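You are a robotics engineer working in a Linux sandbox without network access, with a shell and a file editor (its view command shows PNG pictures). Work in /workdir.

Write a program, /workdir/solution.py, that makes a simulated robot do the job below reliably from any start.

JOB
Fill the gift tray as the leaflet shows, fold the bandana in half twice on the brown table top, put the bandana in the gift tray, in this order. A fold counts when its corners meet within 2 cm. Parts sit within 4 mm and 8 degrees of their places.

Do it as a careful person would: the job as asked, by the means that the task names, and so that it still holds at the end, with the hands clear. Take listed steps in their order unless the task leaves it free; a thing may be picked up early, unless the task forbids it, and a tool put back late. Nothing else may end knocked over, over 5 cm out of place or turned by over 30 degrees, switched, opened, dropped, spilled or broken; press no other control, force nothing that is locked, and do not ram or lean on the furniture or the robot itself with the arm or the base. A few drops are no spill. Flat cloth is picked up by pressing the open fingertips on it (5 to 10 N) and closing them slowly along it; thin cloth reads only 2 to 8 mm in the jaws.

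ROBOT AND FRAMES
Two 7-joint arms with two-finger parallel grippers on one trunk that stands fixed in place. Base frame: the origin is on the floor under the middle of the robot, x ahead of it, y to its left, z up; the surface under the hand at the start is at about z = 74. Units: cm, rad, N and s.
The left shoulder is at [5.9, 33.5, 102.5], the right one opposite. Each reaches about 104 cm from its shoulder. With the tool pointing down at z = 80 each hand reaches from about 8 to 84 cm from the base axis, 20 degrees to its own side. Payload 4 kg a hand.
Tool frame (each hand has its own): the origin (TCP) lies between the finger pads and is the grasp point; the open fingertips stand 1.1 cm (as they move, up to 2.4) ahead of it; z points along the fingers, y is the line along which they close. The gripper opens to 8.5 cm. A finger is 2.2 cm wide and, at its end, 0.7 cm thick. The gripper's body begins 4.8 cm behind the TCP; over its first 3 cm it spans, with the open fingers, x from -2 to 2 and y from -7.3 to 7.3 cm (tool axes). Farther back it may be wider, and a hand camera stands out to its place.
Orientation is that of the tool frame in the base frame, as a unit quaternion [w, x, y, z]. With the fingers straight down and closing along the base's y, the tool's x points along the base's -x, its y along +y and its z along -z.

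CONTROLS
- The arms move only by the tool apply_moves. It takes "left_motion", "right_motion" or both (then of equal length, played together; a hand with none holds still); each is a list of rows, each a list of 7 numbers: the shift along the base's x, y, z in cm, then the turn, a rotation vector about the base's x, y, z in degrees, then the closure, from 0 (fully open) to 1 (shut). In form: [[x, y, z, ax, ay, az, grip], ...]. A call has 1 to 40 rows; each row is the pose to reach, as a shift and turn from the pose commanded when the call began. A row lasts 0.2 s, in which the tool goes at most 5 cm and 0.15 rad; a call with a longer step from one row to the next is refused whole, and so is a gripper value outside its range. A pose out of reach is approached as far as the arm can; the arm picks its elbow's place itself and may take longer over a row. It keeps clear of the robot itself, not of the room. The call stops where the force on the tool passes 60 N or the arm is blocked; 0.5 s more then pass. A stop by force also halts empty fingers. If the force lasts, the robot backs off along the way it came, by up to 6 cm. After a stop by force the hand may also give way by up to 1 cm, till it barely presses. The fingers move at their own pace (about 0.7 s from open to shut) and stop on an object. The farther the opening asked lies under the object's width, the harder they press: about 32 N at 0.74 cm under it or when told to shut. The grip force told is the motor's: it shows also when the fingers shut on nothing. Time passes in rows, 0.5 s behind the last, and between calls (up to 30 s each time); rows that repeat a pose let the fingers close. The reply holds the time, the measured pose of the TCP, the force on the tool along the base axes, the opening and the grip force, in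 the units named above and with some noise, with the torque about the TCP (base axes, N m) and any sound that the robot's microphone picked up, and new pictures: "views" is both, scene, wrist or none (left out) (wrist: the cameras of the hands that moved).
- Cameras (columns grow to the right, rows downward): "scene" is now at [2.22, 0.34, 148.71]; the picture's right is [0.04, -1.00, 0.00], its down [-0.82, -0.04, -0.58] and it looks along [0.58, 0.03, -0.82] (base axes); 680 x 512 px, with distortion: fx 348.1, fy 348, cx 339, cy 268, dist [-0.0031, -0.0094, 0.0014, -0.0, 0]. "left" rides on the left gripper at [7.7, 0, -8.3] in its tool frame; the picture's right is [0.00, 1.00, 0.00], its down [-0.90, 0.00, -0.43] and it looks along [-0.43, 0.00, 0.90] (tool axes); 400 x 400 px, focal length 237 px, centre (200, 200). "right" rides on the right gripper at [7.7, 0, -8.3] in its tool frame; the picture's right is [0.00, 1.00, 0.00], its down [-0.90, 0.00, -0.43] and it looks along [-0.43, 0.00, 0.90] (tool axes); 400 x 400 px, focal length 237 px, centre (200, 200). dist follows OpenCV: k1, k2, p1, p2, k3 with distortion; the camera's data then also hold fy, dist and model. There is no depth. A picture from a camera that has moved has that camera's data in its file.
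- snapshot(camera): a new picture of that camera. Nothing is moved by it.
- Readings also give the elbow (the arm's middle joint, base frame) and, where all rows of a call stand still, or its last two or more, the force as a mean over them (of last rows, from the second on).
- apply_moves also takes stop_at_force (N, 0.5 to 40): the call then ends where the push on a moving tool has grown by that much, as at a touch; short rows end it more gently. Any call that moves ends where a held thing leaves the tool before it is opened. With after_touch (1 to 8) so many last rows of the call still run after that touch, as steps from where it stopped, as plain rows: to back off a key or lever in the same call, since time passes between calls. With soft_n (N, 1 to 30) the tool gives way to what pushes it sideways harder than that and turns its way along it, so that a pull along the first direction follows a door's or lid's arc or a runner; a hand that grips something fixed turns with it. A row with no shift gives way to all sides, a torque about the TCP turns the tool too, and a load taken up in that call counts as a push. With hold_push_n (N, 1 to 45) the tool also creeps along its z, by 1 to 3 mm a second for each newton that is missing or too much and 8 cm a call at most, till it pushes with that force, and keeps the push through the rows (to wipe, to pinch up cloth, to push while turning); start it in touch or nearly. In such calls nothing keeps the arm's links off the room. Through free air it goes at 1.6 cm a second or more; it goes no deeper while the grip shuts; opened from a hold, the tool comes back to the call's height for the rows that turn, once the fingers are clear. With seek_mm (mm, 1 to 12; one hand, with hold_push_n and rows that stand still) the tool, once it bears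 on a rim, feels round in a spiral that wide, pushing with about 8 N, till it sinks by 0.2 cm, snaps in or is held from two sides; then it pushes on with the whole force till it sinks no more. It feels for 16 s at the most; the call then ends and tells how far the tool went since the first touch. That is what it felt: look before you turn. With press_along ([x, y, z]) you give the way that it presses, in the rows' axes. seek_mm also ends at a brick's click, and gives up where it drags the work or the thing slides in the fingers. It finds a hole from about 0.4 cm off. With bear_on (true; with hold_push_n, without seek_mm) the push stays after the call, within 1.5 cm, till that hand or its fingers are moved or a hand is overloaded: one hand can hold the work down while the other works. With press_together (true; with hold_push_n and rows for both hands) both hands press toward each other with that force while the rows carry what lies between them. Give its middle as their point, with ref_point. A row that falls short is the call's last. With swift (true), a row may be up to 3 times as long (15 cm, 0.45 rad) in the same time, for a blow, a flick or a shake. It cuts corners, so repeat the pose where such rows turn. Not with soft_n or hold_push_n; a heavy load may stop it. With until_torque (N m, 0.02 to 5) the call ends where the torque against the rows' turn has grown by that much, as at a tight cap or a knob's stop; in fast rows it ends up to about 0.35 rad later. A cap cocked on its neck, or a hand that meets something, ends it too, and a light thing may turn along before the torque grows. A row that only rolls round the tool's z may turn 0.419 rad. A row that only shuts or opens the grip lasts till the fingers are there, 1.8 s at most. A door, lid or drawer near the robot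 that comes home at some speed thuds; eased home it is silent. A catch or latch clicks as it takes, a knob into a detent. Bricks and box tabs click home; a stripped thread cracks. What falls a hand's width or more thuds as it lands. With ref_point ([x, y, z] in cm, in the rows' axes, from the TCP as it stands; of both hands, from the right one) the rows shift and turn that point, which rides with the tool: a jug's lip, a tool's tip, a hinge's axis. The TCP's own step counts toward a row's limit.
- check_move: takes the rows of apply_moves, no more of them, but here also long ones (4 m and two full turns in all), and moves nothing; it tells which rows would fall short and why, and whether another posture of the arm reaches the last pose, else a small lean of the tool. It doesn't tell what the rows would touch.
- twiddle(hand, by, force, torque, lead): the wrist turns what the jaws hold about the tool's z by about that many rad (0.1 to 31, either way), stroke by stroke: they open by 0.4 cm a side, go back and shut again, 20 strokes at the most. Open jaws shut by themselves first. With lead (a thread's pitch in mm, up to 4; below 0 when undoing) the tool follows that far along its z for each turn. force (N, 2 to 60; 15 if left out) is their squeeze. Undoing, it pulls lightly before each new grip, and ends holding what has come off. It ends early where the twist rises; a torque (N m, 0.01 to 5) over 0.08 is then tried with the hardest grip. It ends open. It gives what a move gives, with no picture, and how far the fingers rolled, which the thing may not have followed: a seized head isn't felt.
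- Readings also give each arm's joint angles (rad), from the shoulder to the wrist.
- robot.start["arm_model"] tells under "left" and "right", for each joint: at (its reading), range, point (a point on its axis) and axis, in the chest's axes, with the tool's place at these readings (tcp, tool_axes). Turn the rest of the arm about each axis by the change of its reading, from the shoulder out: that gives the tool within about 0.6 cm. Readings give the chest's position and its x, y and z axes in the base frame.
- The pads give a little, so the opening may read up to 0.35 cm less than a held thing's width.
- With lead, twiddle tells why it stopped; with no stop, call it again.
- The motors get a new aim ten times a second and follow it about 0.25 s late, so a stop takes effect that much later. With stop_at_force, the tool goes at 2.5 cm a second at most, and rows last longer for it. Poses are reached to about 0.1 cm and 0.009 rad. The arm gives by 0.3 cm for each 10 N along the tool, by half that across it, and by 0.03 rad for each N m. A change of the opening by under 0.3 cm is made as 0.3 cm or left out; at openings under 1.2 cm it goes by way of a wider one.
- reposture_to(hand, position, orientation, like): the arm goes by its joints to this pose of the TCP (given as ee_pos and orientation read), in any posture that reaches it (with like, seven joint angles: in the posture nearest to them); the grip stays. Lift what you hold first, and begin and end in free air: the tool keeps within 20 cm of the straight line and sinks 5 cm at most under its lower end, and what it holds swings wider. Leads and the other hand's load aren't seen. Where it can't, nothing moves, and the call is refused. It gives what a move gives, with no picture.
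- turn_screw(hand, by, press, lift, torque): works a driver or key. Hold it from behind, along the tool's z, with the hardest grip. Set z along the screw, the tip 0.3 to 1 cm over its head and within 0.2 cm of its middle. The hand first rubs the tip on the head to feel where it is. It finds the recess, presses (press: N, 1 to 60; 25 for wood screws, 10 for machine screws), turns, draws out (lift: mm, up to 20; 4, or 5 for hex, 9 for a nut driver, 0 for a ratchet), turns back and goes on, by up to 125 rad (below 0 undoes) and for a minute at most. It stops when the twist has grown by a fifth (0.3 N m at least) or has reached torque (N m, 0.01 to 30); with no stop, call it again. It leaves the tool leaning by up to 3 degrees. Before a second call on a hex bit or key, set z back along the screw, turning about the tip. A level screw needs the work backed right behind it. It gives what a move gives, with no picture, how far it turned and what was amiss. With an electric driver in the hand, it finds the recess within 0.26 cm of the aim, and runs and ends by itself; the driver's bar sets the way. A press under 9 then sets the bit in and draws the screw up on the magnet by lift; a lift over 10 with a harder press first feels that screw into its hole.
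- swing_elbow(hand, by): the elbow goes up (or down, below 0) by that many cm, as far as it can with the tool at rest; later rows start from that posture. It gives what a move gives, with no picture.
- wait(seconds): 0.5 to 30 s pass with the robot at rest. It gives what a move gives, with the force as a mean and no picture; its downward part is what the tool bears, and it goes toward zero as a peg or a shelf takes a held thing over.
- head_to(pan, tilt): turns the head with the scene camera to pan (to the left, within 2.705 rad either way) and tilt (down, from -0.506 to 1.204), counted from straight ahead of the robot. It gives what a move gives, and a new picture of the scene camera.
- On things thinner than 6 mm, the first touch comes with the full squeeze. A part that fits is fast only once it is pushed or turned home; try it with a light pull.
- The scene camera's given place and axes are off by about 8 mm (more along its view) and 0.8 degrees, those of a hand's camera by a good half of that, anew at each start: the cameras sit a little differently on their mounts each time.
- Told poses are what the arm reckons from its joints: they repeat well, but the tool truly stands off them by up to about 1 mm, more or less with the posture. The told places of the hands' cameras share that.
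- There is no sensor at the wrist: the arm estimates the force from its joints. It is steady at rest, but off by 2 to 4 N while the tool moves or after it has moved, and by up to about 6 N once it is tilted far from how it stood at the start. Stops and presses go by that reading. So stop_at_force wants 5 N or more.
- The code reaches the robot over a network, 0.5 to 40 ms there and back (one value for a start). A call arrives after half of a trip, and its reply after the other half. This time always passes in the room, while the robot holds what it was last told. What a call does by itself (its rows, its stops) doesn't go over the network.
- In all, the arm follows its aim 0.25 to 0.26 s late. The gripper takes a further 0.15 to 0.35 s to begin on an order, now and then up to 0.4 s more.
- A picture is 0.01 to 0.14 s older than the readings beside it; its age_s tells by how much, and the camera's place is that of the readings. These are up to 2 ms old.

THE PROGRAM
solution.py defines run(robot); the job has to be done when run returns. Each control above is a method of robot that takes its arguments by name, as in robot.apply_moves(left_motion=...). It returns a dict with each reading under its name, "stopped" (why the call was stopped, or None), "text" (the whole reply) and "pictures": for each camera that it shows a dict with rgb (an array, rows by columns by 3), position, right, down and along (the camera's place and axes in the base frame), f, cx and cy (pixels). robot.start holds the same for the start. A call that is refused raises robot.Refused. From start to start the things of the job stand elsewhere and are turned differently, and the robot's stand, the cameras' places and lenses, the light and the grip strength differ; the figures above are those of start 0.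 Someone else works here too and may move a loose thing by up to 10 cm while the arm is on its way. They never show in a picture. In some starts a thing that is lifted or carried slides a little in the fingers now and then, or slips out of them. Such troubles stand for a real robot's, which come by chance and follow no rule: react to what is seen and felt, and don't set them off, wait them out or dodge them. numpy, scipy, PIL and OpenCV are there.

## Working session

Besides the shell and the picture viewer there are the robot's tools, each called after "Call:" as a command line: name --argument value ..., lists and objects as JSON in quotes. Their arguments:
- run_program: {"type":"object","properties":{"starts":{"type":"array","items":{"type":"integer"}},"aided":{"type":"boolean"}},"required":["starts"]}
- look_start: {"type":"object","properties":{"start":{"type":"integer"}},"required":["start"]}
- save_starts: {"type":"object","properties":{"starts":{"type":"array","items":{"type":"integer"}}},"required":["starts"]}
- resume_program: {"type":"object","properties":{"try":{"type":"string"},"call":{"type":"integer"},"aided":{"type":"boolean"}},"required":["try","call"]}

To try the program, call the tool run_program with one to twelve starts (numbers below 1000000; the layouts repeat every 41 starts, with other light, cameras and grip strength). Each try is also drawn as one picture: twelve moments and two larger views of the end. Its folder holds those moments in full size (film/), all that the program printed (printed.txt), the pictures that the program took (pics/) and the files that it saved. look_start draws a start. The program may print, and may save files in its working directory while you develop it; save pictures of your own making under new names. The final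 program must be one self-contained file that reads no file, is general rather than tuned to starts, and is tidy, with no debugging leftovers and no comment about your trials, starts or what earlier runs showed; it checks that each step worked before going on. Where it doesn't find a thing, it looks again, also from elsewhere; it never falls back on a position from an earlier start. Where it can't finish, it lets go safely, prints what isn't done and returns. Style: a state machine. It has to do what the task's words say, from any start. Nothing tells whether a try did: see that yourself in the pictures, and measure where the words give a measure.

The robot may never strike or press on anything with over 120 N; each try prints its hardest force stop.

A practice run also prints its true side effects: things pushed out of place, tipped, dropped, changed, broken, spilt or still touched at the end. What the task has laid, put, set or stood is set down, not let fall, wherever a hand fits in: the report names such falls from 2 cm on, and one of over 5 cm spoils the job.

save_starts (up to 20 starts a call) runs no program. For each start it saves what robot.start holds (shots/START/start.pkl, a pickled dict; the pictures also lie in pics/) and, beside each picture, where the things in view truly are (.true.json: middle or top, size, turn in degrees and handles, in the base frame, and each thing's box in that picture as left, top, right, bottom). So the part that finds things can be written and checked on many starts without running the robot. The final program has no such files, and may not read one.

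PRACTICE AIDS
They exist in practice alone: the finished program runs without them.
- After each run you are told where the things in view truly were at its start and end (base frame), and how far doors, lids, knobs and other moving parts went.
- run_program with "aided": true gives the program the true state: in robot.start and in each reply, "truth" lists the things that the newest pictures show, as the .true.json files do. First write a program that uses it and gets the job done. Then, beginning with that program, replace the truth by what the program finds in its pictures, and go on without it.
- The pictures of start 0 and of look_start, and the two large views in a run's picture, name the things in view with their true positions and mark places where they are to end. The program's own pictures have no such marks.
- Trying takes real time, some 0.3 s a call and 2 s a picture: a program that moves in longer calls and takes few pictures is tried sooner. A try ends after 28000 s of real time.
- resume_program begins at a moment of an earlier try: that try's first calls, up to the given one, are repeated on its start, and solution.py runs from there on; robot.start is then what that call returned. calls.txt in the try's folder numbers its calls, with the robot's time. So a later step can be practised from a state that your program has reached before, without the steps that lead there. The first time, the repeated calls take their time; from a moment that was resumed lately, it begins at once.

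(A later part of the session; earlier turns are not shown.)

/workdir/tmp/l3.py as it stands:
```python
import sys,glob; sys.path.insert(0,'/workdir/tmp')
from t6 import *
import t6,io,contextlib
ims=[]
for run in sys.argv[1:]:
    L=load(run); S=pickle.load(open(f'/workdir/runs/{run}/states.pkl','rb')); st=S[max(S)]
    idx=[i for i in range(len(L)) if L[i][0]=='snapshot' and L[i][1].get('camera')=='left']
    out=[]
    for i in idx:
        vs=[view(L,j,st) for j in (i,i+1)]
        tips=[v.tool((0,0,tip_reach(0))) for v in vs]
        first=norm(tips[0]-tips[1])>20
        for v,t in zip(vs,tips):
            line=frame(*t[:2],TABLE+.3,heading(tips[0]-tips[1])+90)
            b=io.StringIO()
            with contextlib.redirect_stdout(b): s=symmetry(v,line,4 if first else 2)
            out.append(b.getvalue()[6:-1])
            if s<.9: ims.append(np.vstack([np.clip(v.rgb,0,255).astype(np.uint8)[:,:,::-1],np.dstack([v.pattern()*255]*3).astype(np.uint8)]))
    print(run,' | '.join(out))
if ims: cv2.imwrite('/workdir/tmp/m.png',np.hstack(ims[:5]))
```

View /workdir/runs/112_start16/film.png

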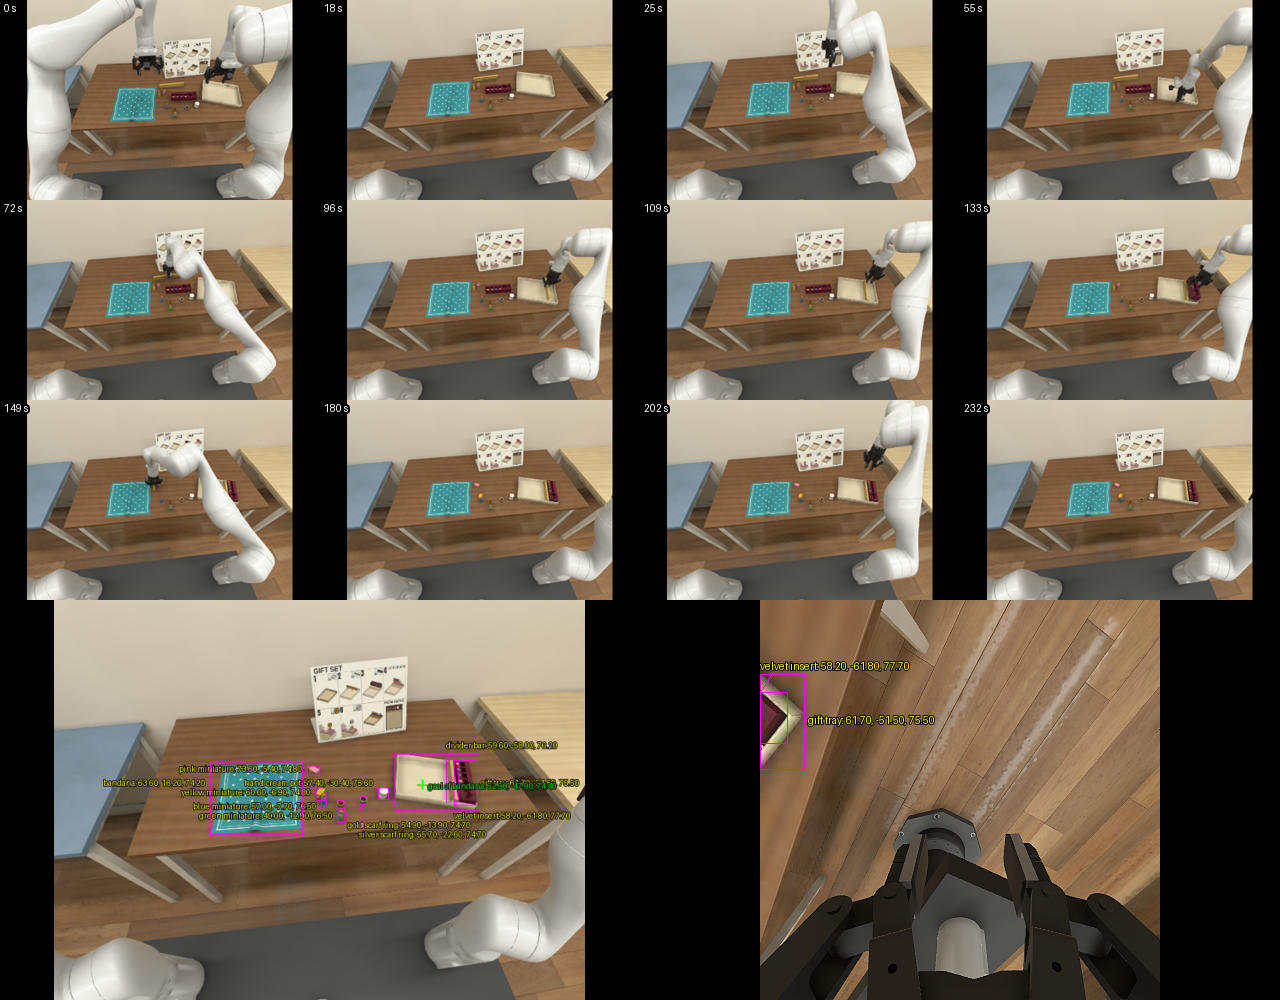

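```bash
cd /workdir; grep -l "left the tool" runs/*/calls.log runs/*/printed.txt 2>/dev/null; echo; grep -H "^[0-9].*left the tool" runs/*/calls.log | cut -c1-190; echo; awk '/STATE take_part green 0/,/STATE take_part silver ring 0/' runs/112_start11/calls.log | cut -c1-170 | grep -v '^  File\|^    \|Traceback\|snaps\|run_path' | grep -v "^[0-9]* repos" | head -150
```

```text
runs/025_start3/calls.log
runs/111_start111/calls.log
runs/112_start11/calls.log
runs/112_start16/calls.log
runs/025_start3/printed.txt

runs/025_start3/calls.log:7 apply t387.5 r41  l[15] [55.47 23.85 80.06] F[-1.4, 0.3, 0.8] w0.0 g30.7 q[0.4 0.8 0.1] r[15] [43.67 24.01 80.15] F[-2.4, 2.0, 0.3] w0.21 g14.1 q[-0.6  1.1  1.5] 
runs/111_start111/calls.log:132 apply t234.5 r335  r[16] [ 82.97 -15.7   88.96] F[-0.6, -0.9, 1.4] w2.85 g0.0 q[0.5 1.1 0.1] stopped in row 4 (right hand): the held thing left the tool; the 
runs/112_start11/calls.log:86 apply t178.3 r285  r[24] [ 55.58 -17.13  88.97] F[-2.0, 1.0, -0.6] w1.27 g0.2 q[0.  1.  0.6] stopped in row 9 (right hand): the held thing left the tool; the co
runs/112_start11/calls.log:117 apply t226.2 r349  r[22] [73.35 -8.15 89.16] F[-0.1, 1.9, -1.1] w1.24 g0.1 q[0.1 1.  0.7] stopped in row 6 (right hand): the held thing left the tool; the comm
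runs/112_start11/calls.log:183 apply t321.7 r472  r[2] [ 42.19 -21.14  78.24] F[0.0, 0.1, 0.1] w2.24 g0.1 q[ 0.6  0.6 -0.3] stopped in row 2 (right hand): the held thing left the tool; the c
runs/112_start16/calls.log:68 apply t157.6 r245  r[18] [ 68.95 -14.2   88.96] F[0.0, -0.4, 0.0] w1.32 g0.2 q[ 0.3  1.  -0.2] stopped in row 5 (right hand): the held thing left the tool; the 

STATE take_part green 0
  plan green 5.3 [ 0.   -0.26  3.9 ] lean [9.99 0.41] [10. -0.] yaw 182 180
68 apply t149.5 r245  r[13] [ 77.86 -18.97  84.76] F[-0.3, 0.5, -0.5] w3.92 g0.0 q[ 0.2  1.2 -0.1] 
  confirm green 52 0.98 [ 0.01 -0.04 -0.  ]
70 apply t150.3 r247  r[1] [ 78.37 -19.01  82.1 ] F[-1.0, 2.8, 0.3] w3.92 g0.1 q[ 0.2  1.1 -0.1] 
71 apply t152.8 r249 stop_at_force=7 r[10] [ 78.92 -18.99  77.65] F[-0.2, 2.4, 0.8] w3.92 g0.1 q[ 0.2  1.1 -0. ] 
72 apply t154.1 r251  r[1] [ 78.93 -18.99  77.67] F[-0.2, 2.3, 0.9] w2.4 g17.6 q[ 0.2  1.1 -0. ] 
  take [-0.11 -0.03 -0.25] width 2.4 17.6
73 apply t155.9 r253  r[2] [ 78.95 -18.91  79.17] F[-0.4, 1.7, -0.1] w2.4 g18.6 q[ 0.2  1.1 -0. ] 
STATE set_part_down green 0
74 apply t157.3 r255  r[4] [ 79.   -18.96  89.08] F[0.5, 1.6, 0.0] w2.4 g19.0 q[ 0.2  1.4 -0.1] 
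  held 25 0.68 [ 0.23 -0.01  0.05] [-0.05 -0.2  -0.  ]
76 apply t161.2 r262  r[10] [ 51.27 -11.05  80.09] F[0.0, 1.2, -0.8] w2.4 g18.9 q[ 0.3  0.5 -0.3] 
77 apply t163.8 r266 stop_at_force=6 r[12] [ 51.38 -10.95  78.17] F[-0.2, 1.4, 0.5] w2.4 g18.7 q[ 0.3  0.5 -0.3] stopped in row 10 (right hand): the force on the tool cha
! set down green [ 52. -11.  74.] 0.52
78 apply t164.9 r267  r[1] [ 51.38 -10.95  78.16] F[0.0, 1.5, -0.1] w4.0 g0.1 q[ 0.3  0.5 -0.3] 
79 apply t166.7 r269  r[6] [ 51.38 -10.95  85.17] F[-1.0, 1.2, -0.9] w4.0 g0.2 q[ 0.3  0.6 -0.4] 
STATE take_part green 1
  plan green 1.3 [0.  0.  4.4] lean [0. 0.] [ 0.06 -0.03] yaw 270 119
80 apply t170.4 r273  r[15] [ 52.   -11.    85.35] F[0.4, 1.2, 0.1] w3.13 g0.0 q[-0.1  0.9  1. ] 
  confirm green 68 0.85 [-0.22  0.04 -0.  ]
  confirm silver ring 51 1.0 [ 0.03  0.02 -0.  ]
82 apply t171.3 r275  r[1] [ 51.76 -11.    82.44] F[-1.4, 1.6, 0.1] w3.13 g0.3 q[-0.1  0.8  1. ] 
83 apply t173.8 r277 stop_at_force=7 r[10] [ 51.77 -11.    78.36] F[0.5, 0.5, 0.1] w3.13 g0.0 q[-0.1  0.7  1. ] 
84 apply t175.2 r278  r[1] [ 51.77 -11.    78.37] F[0.6, 0.4, 0.1] w1.59 g17.0 q[-0.1  0.7  1. ] 
  take [-0.01 -0.04 -0.04] width 1.59 17.0
85 apply t176.2 r281  r[2] [ 51.83 -10.97  79.89] F[-1.4, 1.9, -1.6] w1.59 g17.0 q[-0.1  0.8  1. ] 
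STATE seat_part green 0
86 apply t178.3 r285  r[24] [ 55.58 -17.13  88.97] F[-2.0, 1.0, -0.6] w1.27 g0.2 q[0.  1.  0.6] stopped in row 9 (right hand): the held thing left the tool; the commanded
seat_part: the right hand was stopped: stopped in row 9 (right hand): the held thing left the tool; the commanded pose is now the measured one
! seat_part green the right hand was stopped: stopped in row 9 (right hand): the held thing left the tool; t
STATE recover green 0
87 apply t179.2 r286  r[1] [ 55.58 -17.12  88.98] F[-1.9, 0.5, -0.5] w4.29 g0.0 q[0.  1.  0.6] 
88 apply t180.9 r288  r[6] [ 55.6  -17.17  95.98] F[-1.5, 1.3, -0.2] w4.29 g0.0 q[0.  1.2 0.6] 
91 apply t187.4 r295  r[11] [ 59.19 -44.16  97.89] F[-0.3, 1.1, -0.8] w4.29 g0.0 q[ 0.7  1.4 -0.5] 
  confirm tray 71 1.0 [-0.03 -0.06 -0.  ]
STATE find_parts green 0
93 apply t189.7 r299  r[8] [ 55.61 -17.15  90.99] F[-0.9, 2.0, -0.2] w4.29 g0.1 q[ 0.7  1.2 -1. ] 
  found green 553 0.56 83 0.99 [ 54.08 -14.91  74.  ] -116.6
STATE fetch_tray green 0
STATE next_part green 0
STATE take_part green 2
  plan green 1.2 [0.  0.  4.4] lean [-0. -0.] [ 0.06 -0.03] yaw 243 119
95 apply t194.3 r305  r[18] [ 54.06 -14.94  85.46] F[0.8, 2.4, -1.1] w3.35 g0.0 q[0.1 0.9 0.8] 
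  confirm green 75 0.94 [ 0.11 -0.06 -0.  ]
  confirm pink 66 0.93 [0.02 0.09 0.  ]
  confirm silver ring 51 1.0 [-0.01  0.02  0.  ]
97 apply t195.2 r307  r[1] [ 54.22 -15.03  82.35] F[-0.3, 2.2, 0.8] w3.35 g0.0 q[0.1 0.9 0.8] 
98 apply t197.6 r309 stop_at_force=7 r[9] [ 54.17 -14.92  78.36] F[0.0, 2.3, 0.2] w3.35 g0.1 q[0.1 0.8 0.8] 
99 apply t199.1 r312  r[1] [ 54.16 -14.92  78.35] F[0.0, 2.3, 0.2] w1.59 g16.9 q[0.1 0.8 0.8] 
  take [-0.02  0.05 -0.04] width 1.59 16.9
100 apply t200.0 r313  r[2] [ 54.11 -14.92  79.88] F[-0.8, 1.5, -0.8] w1.59 g16.0 q[0.1 0.8 0.8] 
STATE seat_part green 1
101 apply t204.8 r320  r[21] [ 66.31 -34.61  86.57] F[0.3, 2.9, -1.6] w1.59 g16.7 q[ 0.6  1.2 -0.7] 
  held 26 0.72 [0.09 0.04 0.  ] [ 0.05 -0.01  0.03]
  host 184 0.99 [0.   0.06 0.01] [-0.01 -0.01  0.03]
103 apply t206.0 r323  r[3] [ 66.28 -34.39  83.95] F[-0.2, 1.0, 0.3] w1.59 g16.8 q[ 0.6  1.2 -0.7] 
  held 31 0.82 [-0.01  0.02  0.  ] [ 0.11 -0.01 -0.02]
  host 162 0.96 [ 0.   -0.01  0.02] [-0.01 -0.01 -0.09]
105 apply t207.5 r326 stop_at_force=6 r[4] [ 66.31 -34.42  82.93] F[-0.2, 2.3, -1.0] w1.59 g16.8 q[ 0.6  1.1 -0.7] 
106 apply t209.2 r328 stop_at_force=6 r[6] [ 66.26 -34.43  82.09] F[0.2, 1.5, 0.6] w1.59 g16.9 q[ 0.6  1.1 -0.7] 
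107 apply t211.0 r332 stop_at_force=6 r[7] [ 66.32 -34.43  81.24] F[-0.6, 2.0, 1.5] w1.59 g16.7 q[ 0.6  1.1 -0.7] stopped in row 7 (right hand): the force on the tool cha
  seat green 0.3 [-0.6, 2.0, 1.5]
108 apply t212.2 r333  r[1] [ 66.31 -34.42  81.23] F[-0.7, 2.1, 0.7] w2.73 g0.1 q[ 0.6  1.1 -0.7] 
109 apply t213.9 r334  r[6] [ 66.3  -34.46  88.27] F[0.4, 2.6, -1.3] w2.73 g0.0 q[ 0.6  1.3 -0.7] 
STATE check_part green 0
  confirm tray 29 1.0 [0.06 0.03 0.  ]
  confirm insert 193 1.0 [-0.06  0.13 -0.  ]
  confirm green 56 0.95 [-0.01  0.06  0.  ]
  sits green [-0.05  0.02  0.  ] 0.1
STATE next_part green 1
STATE take_part blue 0
  plan blue 4.8 [0.53 0.   4.61] lean [ 8.68 18.02] [  9.86 -17.5 ] yaw 244 119
111 apply t219.0 r340  r[19] [73.22 -5.99 85.15] F[-0.4, 2.0, -0.7] w3.32 g0.1 q[-0.  1.  1.] 
  confirm blue 45 0.96 [-0.    0.02  0.  ]
113 apply t219.7 r341  r[1] [73.83 -5.1  82.58] F[1.1, 1.2, 1.2] w3.32 g0.0 q[-0.  1.  1.] 
114 apply t222.3 r344 stop_at_force=7 r[10] [74.22 -3.84 78.42] F[0.3, 1.9, 0.9] w3.32 g0.1 q[-0.   0.9  1. ] 
115 apply t223.6 r346  r[1] [74.22 -3.83 78.44] F[0.3, 1.9, 1.0] w1.59 g16.1 q[-0.   0.9  1. ] 
  take [-0.1   0.   -0.19] width 1.59 16.1
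116 apply t224.5 r347  r[2] [74.27 -3.84 79.85] F[0.4, 2.6, -0.7] w1.59 g16.5 q[-0.  1.  1.] 
STATE seat_part blue 0
117 apply t226.2 r349  r[22] [73.35 -8.15 89.16] F[-0.1, 1.9, -1.1] w1.24 g0.1 q[0.1 1.  0.7] stopped in row 6 (right hand): the held thing left the tool; the commanded p
seat_part: the right hand was stopped: stopped in row 6 (right hand): the held thing left the tool; the commanded pose is now the measured one
! seat_part blue the right hand was stopped: stopped in row 6 (right hand): the held thing left the tool; t
STATE recover blue 0
118 apply t227.5 r350  r[1] [73.36 -8.14 89.18] F[-0.8, 1.7, -1.1] w4.24 g0.0 q[0.1 1.  0.7] 
119 apply t229.3 r351  r[6] [73.34 -8.16 96.14] F[0.0, 2.1, -0.7] w4.24 g0.1 q[0.1 1.1 0.7] 
recover: it found no way there; nothing moved
! recover blue it found no way there; nothing moved
Refused: it found no way there; nothing moved
STATE recover blue 1
121 apply t231.6 r354  l[1] [ 25.99  68.01 100.02] F[-0.7, 0.9, 0.3] w2.4 g0.1 q[0.8 1.2 0.3] r[1] [73.34 -8.18 96.14] F[0.0, 2.1, -0.7] w2.43 g0.0 q[0.1 1.1 0.7] 
124 apply t238.0 r361  r[11] [ 59.16 -44.34  97.94] F[-0.2, 2.0, -0.7] w2.43 g0.0 q[ 0.7  1.4 -0.5] 
  confirm tray 68 0.99 [-0.    0.04 -0.  ]
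STATE find_parts blue 0
126 apply t240.8 r365  r[10] [70.58 -9.2  90.71] F[-1.2, 1.4, 1.3] w2.43 g0.0 q[ 0.7  1.2 -1.1] 
  found blue 661 0.69 76 0.93 [74.53 -3.55 74.  ] 64.8
STATE fetch_tray blue 0
STATE next_part blue 0
STATE take_part blue 1
  plan blue 4.8 [0.53 0.   4.61] lean [ 8.52 18.09] [  9.86 -17.49] yaw 245 119
128 apply t245.4 r370  r[18] [73.25 -6.23 85.17] F[1.1, 1.0, -1.0] w3.13 g0.1 q[0.1 1.  1.1] 
  confirm blue 46 0.98 [0.06 0.01 0.  ]
130 apply t246.4 r371  r[1] [73.75 -5.2  82.43] F[-0.2, 2.0, -1.0] w3.13 g0.1 q[0.1 1.  1. ] 
131 apply t248.9 r374 stop_at_force=7 r[10] [74.27 -3.98 78.6 ] F[0.3, 0.7, -0.3] w3.13 g0.1 q[0.1 0.9 1. ] 
132 apply t250.0 r375  r[1] [74.28 -3.99 78.62] F[0.4, 0.7, -0.3] w1.59 g16.2 q[0.1 0.9 1. ] 
  take [-0.06  0.03 -0.01] width 1.59 16.2
133 apply t250.9 r377  r[2] [74.31 -3.99 80.14] F[0.1, 1.2, -0.6] w1.59 g16.4 q[0.1 1.  1. ] 
STATE seat_part blue 1
134 apply t255.7 r383  r[21] [ 67.44 -36.62  86.76] F[0.0, 4.1, -0.6] w1.59 g16.6 q[ 1.   1.  -0.7] 
  held 25 0.93 [-0.11  0.01 -0.04] [0.03 0.09 0.03]
  host 142 0.88 [ 0.   -0.08 -0.01] [-0.01 -0.   -0.23]
136 apply t256.9 r385  r[3] [ 67.57 -36.77  84.28] F[-0.3, 2.1, -1.4] w1.59 g16.3 q[ 0.9  0.9 -0.7] 
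  held 26 0.96 [-0.01 -0.   -0.01] [-0.02  0.05  0.01]
  host 135 0.92 [ 0.   -0.   -0.01] [-0.01 -0.01  0.06]
138 apply t258.3 r387 stop_at_force=6 r[4] [ 67.53 -36.71  83.11] F[-0.1, 2.2, 0.2] w1.59 g15.8 q[ 0.9  0.9 -0.7] 
139 apply t260.1 r389 stop_at_force=6 r[6] [ 67.51 -36.79  82.25] F[0.3, 3.4, -0.2] w1.59 g16.1 q[ 0.9  0.9 -0.7] 
140 apply t262.2 r392 stop_at_force=6 r[7] [ 67.55 -36.8   81.17] F[-0.6, 2.4, 1.7] w1.59 g15.7 q[ 0.9  0.8 -0.7] stopped in row 7 (right hand): the force on the tool cha
  seat blue 0.01 [-0.6, 2.4, 1.7]
141 apply t263.4 r394  r[1] [ 67.55 -36.81  81.17] F[-0.3, 2.0, 0.7] w2.73 g0.1 q[ 0.9  0.8 -0.7] 
142 apply t265.1 r396  r[6] [ 67.54 -36.82  88.18] F[0.1, 3.2, 0.1] w2.73 g0.1 q[ 0.9  1.  -0.7] 
STATE check_part blue 0
  confirm tray 37 0.97 [ 0.04 -0.01 -0.  ]
  confirm insert 158 0.89 [-0.04  0.05  0.  ]
  confirm blue 41 0.98 [-0.01 -0.04  0.  ]
  sits blue [ 0.03 -0.03  0.  ] 0.1
STATE next_part blue 1
STATE take_part pink 0
  plan pink 0.9 [0.  0.  4.4] lean [-0.  0.] [ 0.08 -0.07] yaw 127 119
144 apply t267.6 r399  r[8] [ 57.74 -19.36  85.34] F[-1.8, 1.5, -0.6] w3.16 g0.1 q[ 0.8  1.1 -0.7] 
  confirm pink 75 0.87 [-0.11  0.06 -0.  ]
  confirm silver ring 37 1.0 [ 0.   -0.03 -0.  ]
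146 apply t268.6 r401  r[1] [ 57.79 -19.24  82.5 ] F[-0.2, 0.7, 0.0] w3.16 g0.0 q[ 0.8  1.  -0.7] 
147 apply t271.1 r403 stop_at_force=7 r[10] [ 57.59 -19.28  78.42] F[-0.1, 0.9, 0.3] w3.16 g0.0 q[ 0.7  1.  -0.6] 
148 apply t272.4 r405  r[1] [ 57.59 -19.28  78.44] F[0.0, 1.0, 0.3] w1.59 g16.3 q[ 0.7  1.  -0.6] 
  take [-0.1  -0.02 -0.01] width 1.59 16.3
149 apply t273.3 r406  r[2] [ 57.65 -19.24  79.9 ] F[-1.2, 2.8, -0.1] w1.59 g16.4 q[ 0.7  1.  -0.6] 
STATE seat_part pink 0
150 apply t276.1 r409  r[11] [ 69.15 -39.84  86.59] F[-0.5, 2.1, -0.5] w1.59 g16.1 q[ 0.8  1.4 -0.6] 
  held 29 0.76 [ 0.02  0.01 -0.  ] [-0.06  0.07  0.02]
  host 124 0.92 [0.   0.02 0.01] [-0.02 -0.01 -0.13]
152 apply t277.2 r411  r[3] [ 69.22 -39.7   84.03] F[-0.6, 2.4, -0.5] w1.59 g16.6 q[ 0.8  1.3 -0.6] 
  held 33 0.87 [-0.04  0.   -0.  ] [ 0.06  0.03 -0.04]
  host 104 0.85 [-0.03  0.02  0.02] [-0.02 -0.01  0.05]
154 apply t278.6 r413 stop_at_force=6 r[4] [ 69.22 -39.75  83.03] F[-0.1, 0.7, 0.6] w1.59 g16.2 q[ 0.8  1.3 -0.6] 
155 apply t280.7 r416 stop_at_force=6 r[7] [ 69.18 -39.79  82.08] F[-0.9, 0.9, 0.5] w1.59 g16.1 q[ 0.7  1.3 -0.6] 
156 apply t283.0 r419 stop_at_force=6 r[7] [ 69.22 -39.81  81.01] F[-0.8, 0.9, 0.4] w1.59 g16.1 q[ 0.8  1.2 -0.6] stopped in row 7 (right hand): the force on the tool cha
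  seat pink 0.02 [-0.8, 0.9, 0.4]
157 apply t284.1 r420  r[1] [ 69.21 -39.81  80.99] F[-0.9, 1.1, -0.3] w2.73 g0.0 q[ 0.8  1.2 -0.6] 
158 apply t285.9 r422  r[6] [ 69.15 -39.86  87.95] F[0.1, 2.0, 0.7] w2.73 g0.0 q[ 0.8  1.4 -0.6] 
```

```bash
cd /workdir; cat dev/e_job.py; cat dev/build.sh; cat dev/replay.py; cat src/a_geom.py | sed -n 60,166p; awk '/STATE fold_again/,/STATE turn_tray/' runs/112_start10/calls.log | grep '^!' | cut -c1-150
```

```text
import os,json,fcntl
def next_job():
    with open('/workdir/tmp/queue.txt','r+') as f:
        fcntl.flock(f,fcntl.LOCK_EX); L=f.read().strip().split('\n'); f.seek(0); f.truncate(); f.write('\n'.join(L[1:]))
    print('! job',L[0]); return L[0]
def setup(robot):
    global J,body,scene,RB
    if 'arm_model' not in robot.start: robot.start={**robot.start,'arm_model':pickle.load(open('/workdir/shots/0/start.pkl','rb'))['arm_model']}
    RB=robot; J=Job(robot); body,scene=J.body,J.scene
    for h in HANDS: body.asked[h]=0 if body.holds(h) else min(8.5,body.width(h))
def old(s):
    global F
    st=pickle.load(open(f'/workdir/tmp/state_{s}.pkl','rb'))
    for n,(m,c,b) in st['cams'].items(): k=body.cameras[n]; k.mount,k.calibrated,k.brown=m,c,b
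    scene.placed[scene.leaflet]=Frame(*st['leaflet']); t=st['truth']['gift tray']; scene.placed[scene.tray]=frame(*t['centre'][:2],TABLE,t['yaw'])
    scene.cloth_middle=at_height(st['cloth'][:,0].mean(0),TABLE); lp=scene.placed[scene.leaflet].p
    scene.table=np.array(st['table']); scene.table=scene.table if scene.table.shape==(2,2) else np.array([scene.table[:,0].min(0),np.maximum(scene.table[:,0].max(0),lp[:2])])
    for n in PARTS: h=scene.things[SEATS[n].host]; scene.placed[scene.things[n]]=scene.placed[h]@SEATS[n].pose; scene.hosts[scene.things[n]]=h
    RB.truth={**{NM.get(k,k):v for k,v in st['truth'].items()},**RB.truth}
    F=J.folder=Folder(body,scene)
def state(run,call):
    global F
    st=pickle.load(open(f'/workdir/runs/{run}/states.pkl','rb'))[call]; T=scene.things
    for n,(m,c,b) in st['cams'].items(): k=body.cameras[n]; k.mount,k.calibrated,k.brown=m,c,b
    scene.placed={T[n]:Frame(*p) for n,p in st['placed'].items()}; scene.hosts={T[a]:T[b] for a,b in st['hosts'].items()}; scene.__dict__.update(st['scene'])
    F=J.folder=Folder(body,scene); F.place,F.leading,F.folds=st['folder']; J.drawn,J.stowed=st['job']; body.asked.update(st['asked']); RB.truth={**st['truth'],**RB.truth}
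def go(first='check_bandana',until=None,**kw):
    P.update(kw)
    if until:
        def stop(): return None
        setattr(J,until,stop)
    J.survey,keep=getattr(J,first),J.survey
    J.run()
def exp(robot):
    setup(robot); exec(next_job(),globals())
def pinches(*settings):
    """pinch, look, undo, draw a little, again"""
    F.draw_smooth(F.outline()); body.can_go_together=lambda w:True
    def finish(crease,held,least):
        body.view('left'); rows={}
        for h in HANDS:
            way=[crease.ways([crease.take],w)[h][0] for w in np.linspace(0,crease.opening+1,5)]
            rows[h]=[body.arms[h].braced(s,6) for s in way[:1]*2+way+way[-1:]]+[way[-1].but(by=k*UP) for k in (.5,3,6,9)]
        body.send(rows,{}); scene.park('left'); F.place=at_height(crease.take,TABLE); return True
    F.finish=finish; F.__dict__['_sp']=Crease.spread; Crease.spread=lambda s,b:None
    for kw in settings:
        P.update(kw); print('!',kw); F.first_fold(F.outline(),0)
def side(p,back=17):
    """left camera watches the stow"""
    global probe,moved
    for lean,hd in ((62,-30),(55,-35),(62,-45),(50,-45),(55,-55),(45,-60)):
        s=Stance(vec(*p),hd+180,lean*towards(hd)); s=s.but(by=-back*s.tool.R[:,2])
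        if body.can_go('left',scene.way(body.stance('left'),s)) and body.can_go_together({'left':scene.way(body.stance('left'),s)}): break
    print('! side',lean,hd); scene.travel('left',s); p0,m0=probe,moved
    def probe(tag,c=0):
        p0(tag,c)
        if tag=='hang': LOG.snapshot(camera='left')
    def moved(c=None):
        m0(c); LOG.snapshot(camera='left')
    carry=F.carry
    def carry2(crease,w,*a,**k):
        if len(w)>4 and w[0][2]<80:
            carry(crease,w[:3],*a,**k); LOG.snapshot(camera='left'); carry(crease,w[2:-1],*a,**k); LOG.snapshot(camera='left'); return carry(crease,w[-2:],*a,**k)
        carry(crease,w,*a,**k)
    F.carry=carry2
def st(run,call,watch=None,**kw):
    state(run,call)
    if watch:
        o=F.outline(); side(watch); F.outline=lambda f=F.outline,L=[o]: L.pop() if L else f()
    go(until='smooth_bandana',**kw)
cd /workdir; cat src/*.py dev/wrap.py "$@" > solution.py; python3 -m py_compile solution.py
import sys,os,pickle,cv2,numpy as np
class Done(Exception): pass
def load(run):
    L=pickle.load(open(f'/workdir/runs/{run}/log.pkl','rb'))
    for n,k,r in L:
        for p in r['pictures'].values(): p['rgb']=cv2.imdecode(p['rgb'],1)
    return L
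class Replay:
    class Refused(Exception): pass
    def __init__(s,run): s.L=load(run); s.start=s.L[0][2]; s.i=0
    def __getattr__(s,name):
        def call(**kw):
            s.i+=1
            while s.i<len(s.L) and s.L[s.i][0]!=name and name=='snapshot': s.i+=1
            if s.i>=len(s.L): raise Done()
            if s.L[s.i][0]!=name: s.i-=1
            return s.L[s.i][2]
        return call
if __name__=='__main__':
    os.makedirs('/workdir/tmp/rp',exist_ok=True); os.chdir('/workdir/tmp/rp')
    G={}; exec(compile(open('/workdir/solution.py').read(),'/workdir/solution.py','exec'),G)
    for r in sys.argv[1:]:
        G['run'](Replay(r)); print('==',r); print(''.join(l for l in open('calls.log') if not l[0].isdigit()))


class Frame:
    """A rigid placement: frame(points) maps points out of it, a @ b chains two."""

    def __init__(self, p=(0, 0, 0), R=np.eye(3)):
        self.p, self.R = np.array(p, float), np.array(R, float)

    def __call__(self, points):
        return np.asarray(points, float) @ self.R.T + self.p

    def __matmul__(self, other):
        return Frame(self(other.p), self.R @ other.R)

    @property
    def inv(self):
        return Frame(-self.R.T @ self.p, self.R.T)

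    def shifted(self, by):
        return Frame(self.p + by, self.R)

    def turned(self, rotation_vector):
        """Turned about its own origin, by a vector in the outer axes."""
        return Frame(self.p, turn(rotation_vector) @ self.R)


def frame(x=0., y=0., z=0., yaw=0.):
    return Frame((x, y, z), turn((0, 0, yaw)))


class Solid:
    """An upright box or cylinder in the frame of the thing that it belongs to."""

    def __init__(self, x, y, size, z0, z1, colour=None, bore=0.):
        self.round, self.bore = np.isscalar(size), bore
        sx, sy = (size, size) if self.round else size
        self.mid, self.half = vec(x, y, (z0 + z1) / 2), vec(sx, sy, z1 - z0) / 2
        self.colour = colour

    def distance(self, points):
        """How far the points lie outside; below zero inside."""
        q = np.abs(points - self.mid)
        if self.round:
            q = np.stack([np.hypot(q[..., 0], q[..., 1]), q[..., 2]], -1) - self.half[1:]
        else:
            q = q - self.half
        return norm(np.maximum(q, 0), axis=-1) + np.minimum(q.max(-1), 0)

    def hides(self, points, eye, grow=0.):
        """Whether the solid lies between each point and the eye."""
        o, d, half = points - self.mid, eye - points, self.half + grow
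        d = np.where(np.abs(d) < 1e-9, 1e-9, d)
        a, b = (-half - o) / d, (half - o) / d
        enter, leave = np.minimum(a, b).max(1), np.maximum(a, b).min(1)
        if self.round:
            dd, od = (d[:, :2] ** 2).sum(1), (o * d)[:, :2].sum(1)
            root = np.sqrt(np.maximum(od ** 2 - dd * ((o[:, :2] ** 2).sum(1) - half[0] ** 2), 0))
            enter, leave = np.maximum(enter, (-od - root) / dd), np.minimum(leave, (root - od) / dd)
        return np.minimum(leave, 1) > np.maximum(enter, 0)

    def grown(self, by):
        size = 2 * (self.half[0] if self.round else self.half[:2]) + 2 * by
        return Solid(*self.mid[:2], size, self.mid[2] - 1.1 * self.half[2], self.mid[2] + 1.1 * self.half[2], self.colour, self.bore - 2 * by)

    def skin(self, step):
        """Points on the surface, and the outward area vector that each stands for."""
        def spread(half):
            n = max(2, int(round(2 * half / step)))
            return ((np.arange(n) + .5) / n * 2 - 1) * half, 2 * half / n
        rows = []
        for axis in [2] if self.round else range(3):
            i, j = (axis + 1) % 3, (axis + 2) % 3
            (us, du), (vs, dv) = spread(self.half[i]), spread(self.half[j])
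            for u, v, side in itertools.product(us, vs, (-1, 1)):
                if not self.round or self.bore / 2 <= np.hypot(u, v) < self.half[0]:
                    rows.append(np.r_[np.roll([side * self.half[axis], u, v], axis), np.roll([side * du * dv, 0, 0], axis)])
        if self.round:
            (arcs, du), (zs, dv) = spread(np.pi * self.half[0]), spread(self.half[2])
            for arc, z in itertools.product(arcs, zs):
                out = towards(np.degrees(arc / self.half[0]))
                rows.append(np.r_[out * self.half[0] + z * UP, out * du * dv])
        return np.array(rows)[:, :3] + self.mid, np.array(rows)[:, 3:]


def line(a, b, step=.3):
    """An edge as rows of point and direction."""
    a, b = vec(*a), vec(*b)
    n = int(np.clip(norm(b - a) / step, 2, 24))
    margin = min(.25 / norm(b - a), .3)
    return np.c_[a + np.linspace(margin, 1 - margin, n)[:, None] * (b - a), np.tile(unit(b - a), (n, 1))]


def circle(x, y, z, diameter):
    a = np.linspace(0, 2 * np.pi, int(8 + 8 * diameter), endpoint=False)
    c, s = np.cos(a), np.sin(a)
    return np.c_[x + c * diameter / 2, y + s * diameter / 2, 0 * a + z, -s, c, 0 * a]


def rectangle(x, y, z, size):
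    corners = [(x + i * size[0] / 2, y + j * size[1] / 2, z) for i, j in ((-1, -1), (1, -1), (1, 1), (-1, 1))]
    return np.vstack([line(corners[k - 1], corners[k]) for k in range(4)])


def box_edges(size, z0, z1):
    posts = [line((i * size[0] / 2, j * size[1] / 2, z0), (i * size[0] / 2, j * size[1] / 2, z1))
             for i in (-1, 1) for j in (-1, 1)]
    return np.vstack([rectangle(0, 0, z0, size), rectangle(0, 0, z1, size)] + posts)
! crease 5.2 [ 4.76  0.   -1.  ] [-4.96 25.    1.  ] [ 60.91   4.15 270.62] [ 56.     8.   270.62]
! pinch at -16.7 16.8 17.0 -16.6 in 2.7 2.8 2.9 3.0 tilt 0.08 w 0.42 0.3
! sym -0.3 0.08 0.97
! sym -1.8 -1.28 0.58
! undo [0.42, 0.3]
! seen1 pairs 0.4(0.3 -0.1 0.2) 0.5(0.3 -0.3 0.2) top 75.9
! crease 5.9 [ 4.67  0.   -1.  ] [-4.87 25.    1.  ] [ 60.54   4.08 271.86] [ 58.     8.   271.86]
! pinch at -16.6 16.8 16.9 -16.3 in 3.1 2.7 2.8 3.3 tilt 0.01 w 0.34 0.34
! sym -2.0 0.12 0.61
! sym -2.0 0.00 0.87
! undo [0.34, 0.34]
! seen1 pairs 0.4(0.3 0.0 0.2) 0.7(0.5 -0.4 0.2) top 75.4
! crease 5.9 [ 4.69  0.   -1.  ] [-4.89 25.    1.  ] [ 60.79   3.97 273.02] [ 58.     8.   273.02]
! pinch at -16.5 16.8 16.8 -16.1 in 2.8 2.8 2.9 3.1 tilt -0.31 w 0.34 0.3
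! sym -2.0 0.08 0.83
! sym -1.7 0.12 0.50
! undo [0.34, 0.3]
! seen1 pairs 0.4(0.3 0.0 0.2) 0.8(0.5 -0.6 0.2) top 75.2
! crease 6.0 [ 4.72  0.   -1.  ] [-4.92 25.    1.  ] [ 60.88   3.98 273.81] [ 58.     8.   273.81]
! pinch at -16.5 16.9 16.9 -15.9 in 2.9 2.9 3.0 2.9 tilt -0.01 w 0.42 0.3
! sym -2.0 0.08 0.80
! sym -2.0 0.00 0.99
! undo [0.42, 0.3]
! seen1 pairs 0.4(0.3 0.1 0.2) 0.7(0.5 -0.5 0.2) top 75.2
! crease 6.1 [ 4.7  0.  -1. ] [-4.9 25.   1. ] [ 61.1    3.98 273.3 ] [ 58.    8.  273.3]
! pinch at -16.6 16.8 16.8 -16.0 in 2.7 2.7 2.7 2.7 tilt -0.14 w 0.42 0.3
! hang 1.8 al 0.5 -0.5 -0.9 0.8 sd 0.1 0.2 -0.2 -0.2 z -0.0 -0.2 -0.1 0.4 top 93.2 0.34 0.3
! laid 1.1 al 0.4 0.1 -0.6 0.2 sd 0.1 0.2 -0.2 -0.1 top 77.4 0.42 0.3
! seen2 1.1 al 0.4 0.2 -0.7 0.1 sd 0.1 0.2 -0.2 -0.1 top 75.9
```

```bash
cd /workdir; python3 tmp/l3.py 112_start10; grep -h -A2 "pinch at -1[67]" runs/0[2-8]*/calls.log | grep '^! pinch' | awk '{a=$9;b=$10;c=$11;d=$12; m=a;M=a; for(i=10;i<=12;i++){if($i<m)m=$i; if($i>M)M=$i}; if(M-m>.8) print}' | head; grep -h "pinch at 1[5-7]" runs/*/calls.log | awk '{m=$9;M=$9; for(i=10;i<=12;i++){if($i<m)m=$i; if($i>M)M=$i}; n++; if(M-m>.7) print} END{print n}'; grep -c "pinch at -1[67]" runs/*/calls.log | awk -F: '{s+=$2} END{print s}'; grep -H -A3 "pinch at" runs/*/calls.log | grep -E "! undo" | cut -d/ -f2 | uniq -c
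```

```text
112_start10 1.3 0.32 0.96 | -1.8 -0.08 0.96 | 0.2 -0.04 0.96 | -1.1 1.20 0.55 | -2.0 -0.12 0.67 | -2.0 -0.04 0.90 | -1.8 -0.08 0.83 | -1.6 -0.08 0.52 | -2.0 -0.16 0.70 | -2.0 0.00 0.96
! pinch at -17.3 15.9 16.5 -16.9 in 1.0 1.4 2.7 2.2 tilt -0.00 w 0.47
! pinch at -17.2 15.9 16.5 -16.9 in 1.6 2.0 2.6 2.8 tilt 0.23 w 0.31
! pinch at -16.0 15.4 15.5 -14.5 in 2.0 2.8 3.0 2.4 tilt 0.11 w 0.65
! pinch at -17.2 16.0 16.7 -16.9 in 1.5 2.0 2.3 2.5 tilt 0.35 w 0.52
! pinch at -17.2 16.0 16.6 -16.8 in 3.1 2.9 3.9 3.1 tilt 0.58 w 0.31
! pinch at -17.2 16.0 16.6 -16.8 in 2.8 1.9 2.0 3.0 tilt 0.92 w 0.36
! pinch at -17.2 15.9 16.5 -16.9 in 1.3 1.4 2.6 2.7 tilt 0.00 w 0.36
! pinch at -17.2 15.9 16.5 -16.8 in 1.4 1.7 2.6 1.8 tilt 0.24 w 1.72
! pinch at -17.2 16.0 16.6 -16.8 in 3.5 2.7 2.9 3.6 tilt -0.11 w 0.31
! pinch at -17.2 15.9 16.5 -16.9 in 4.7 3.6 3.8 4.8 tilt 0.00 w 0.47
! pinch at 16.5 16.3 -16.2 -16.6 in 1.8 1.6 3.1 1.4 tilt 0.18 w 0.2 0.2
! pinch at 16.3 16.3 -16.6 -16.5 in 2.9 1.2 1.4 1.3 tilt -0.25 w 0.2 0.2
! pinch at 16.3 16.4 -16.6 -16.5 in 3.0 1.1 1.4 1.4 tilt -0.00 w 0.2 0.2
! pinch at 16.0 16.4 -16.8 -16.3 in 2.7 1.2 1.3 1.2 tilt -0.08 w 0.24 0.2
! pinch at 16.4 16.6 -16.6 -16.3 in 2.4 1.5 1.3 1.4 tilt 0.08 w 0.24 0.24
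! pinch at 16.1 16.6 -16.5 -16.0 in 1.0 1.5 1.3 0.7 tilt 0.00 w 0.24 0.24
! pinch at 15.7 16.4 -16.5 -15.6 in 3.0 2.5 2.7 2.1 tilt 0.24 w 0.24 0.24
34
60
```

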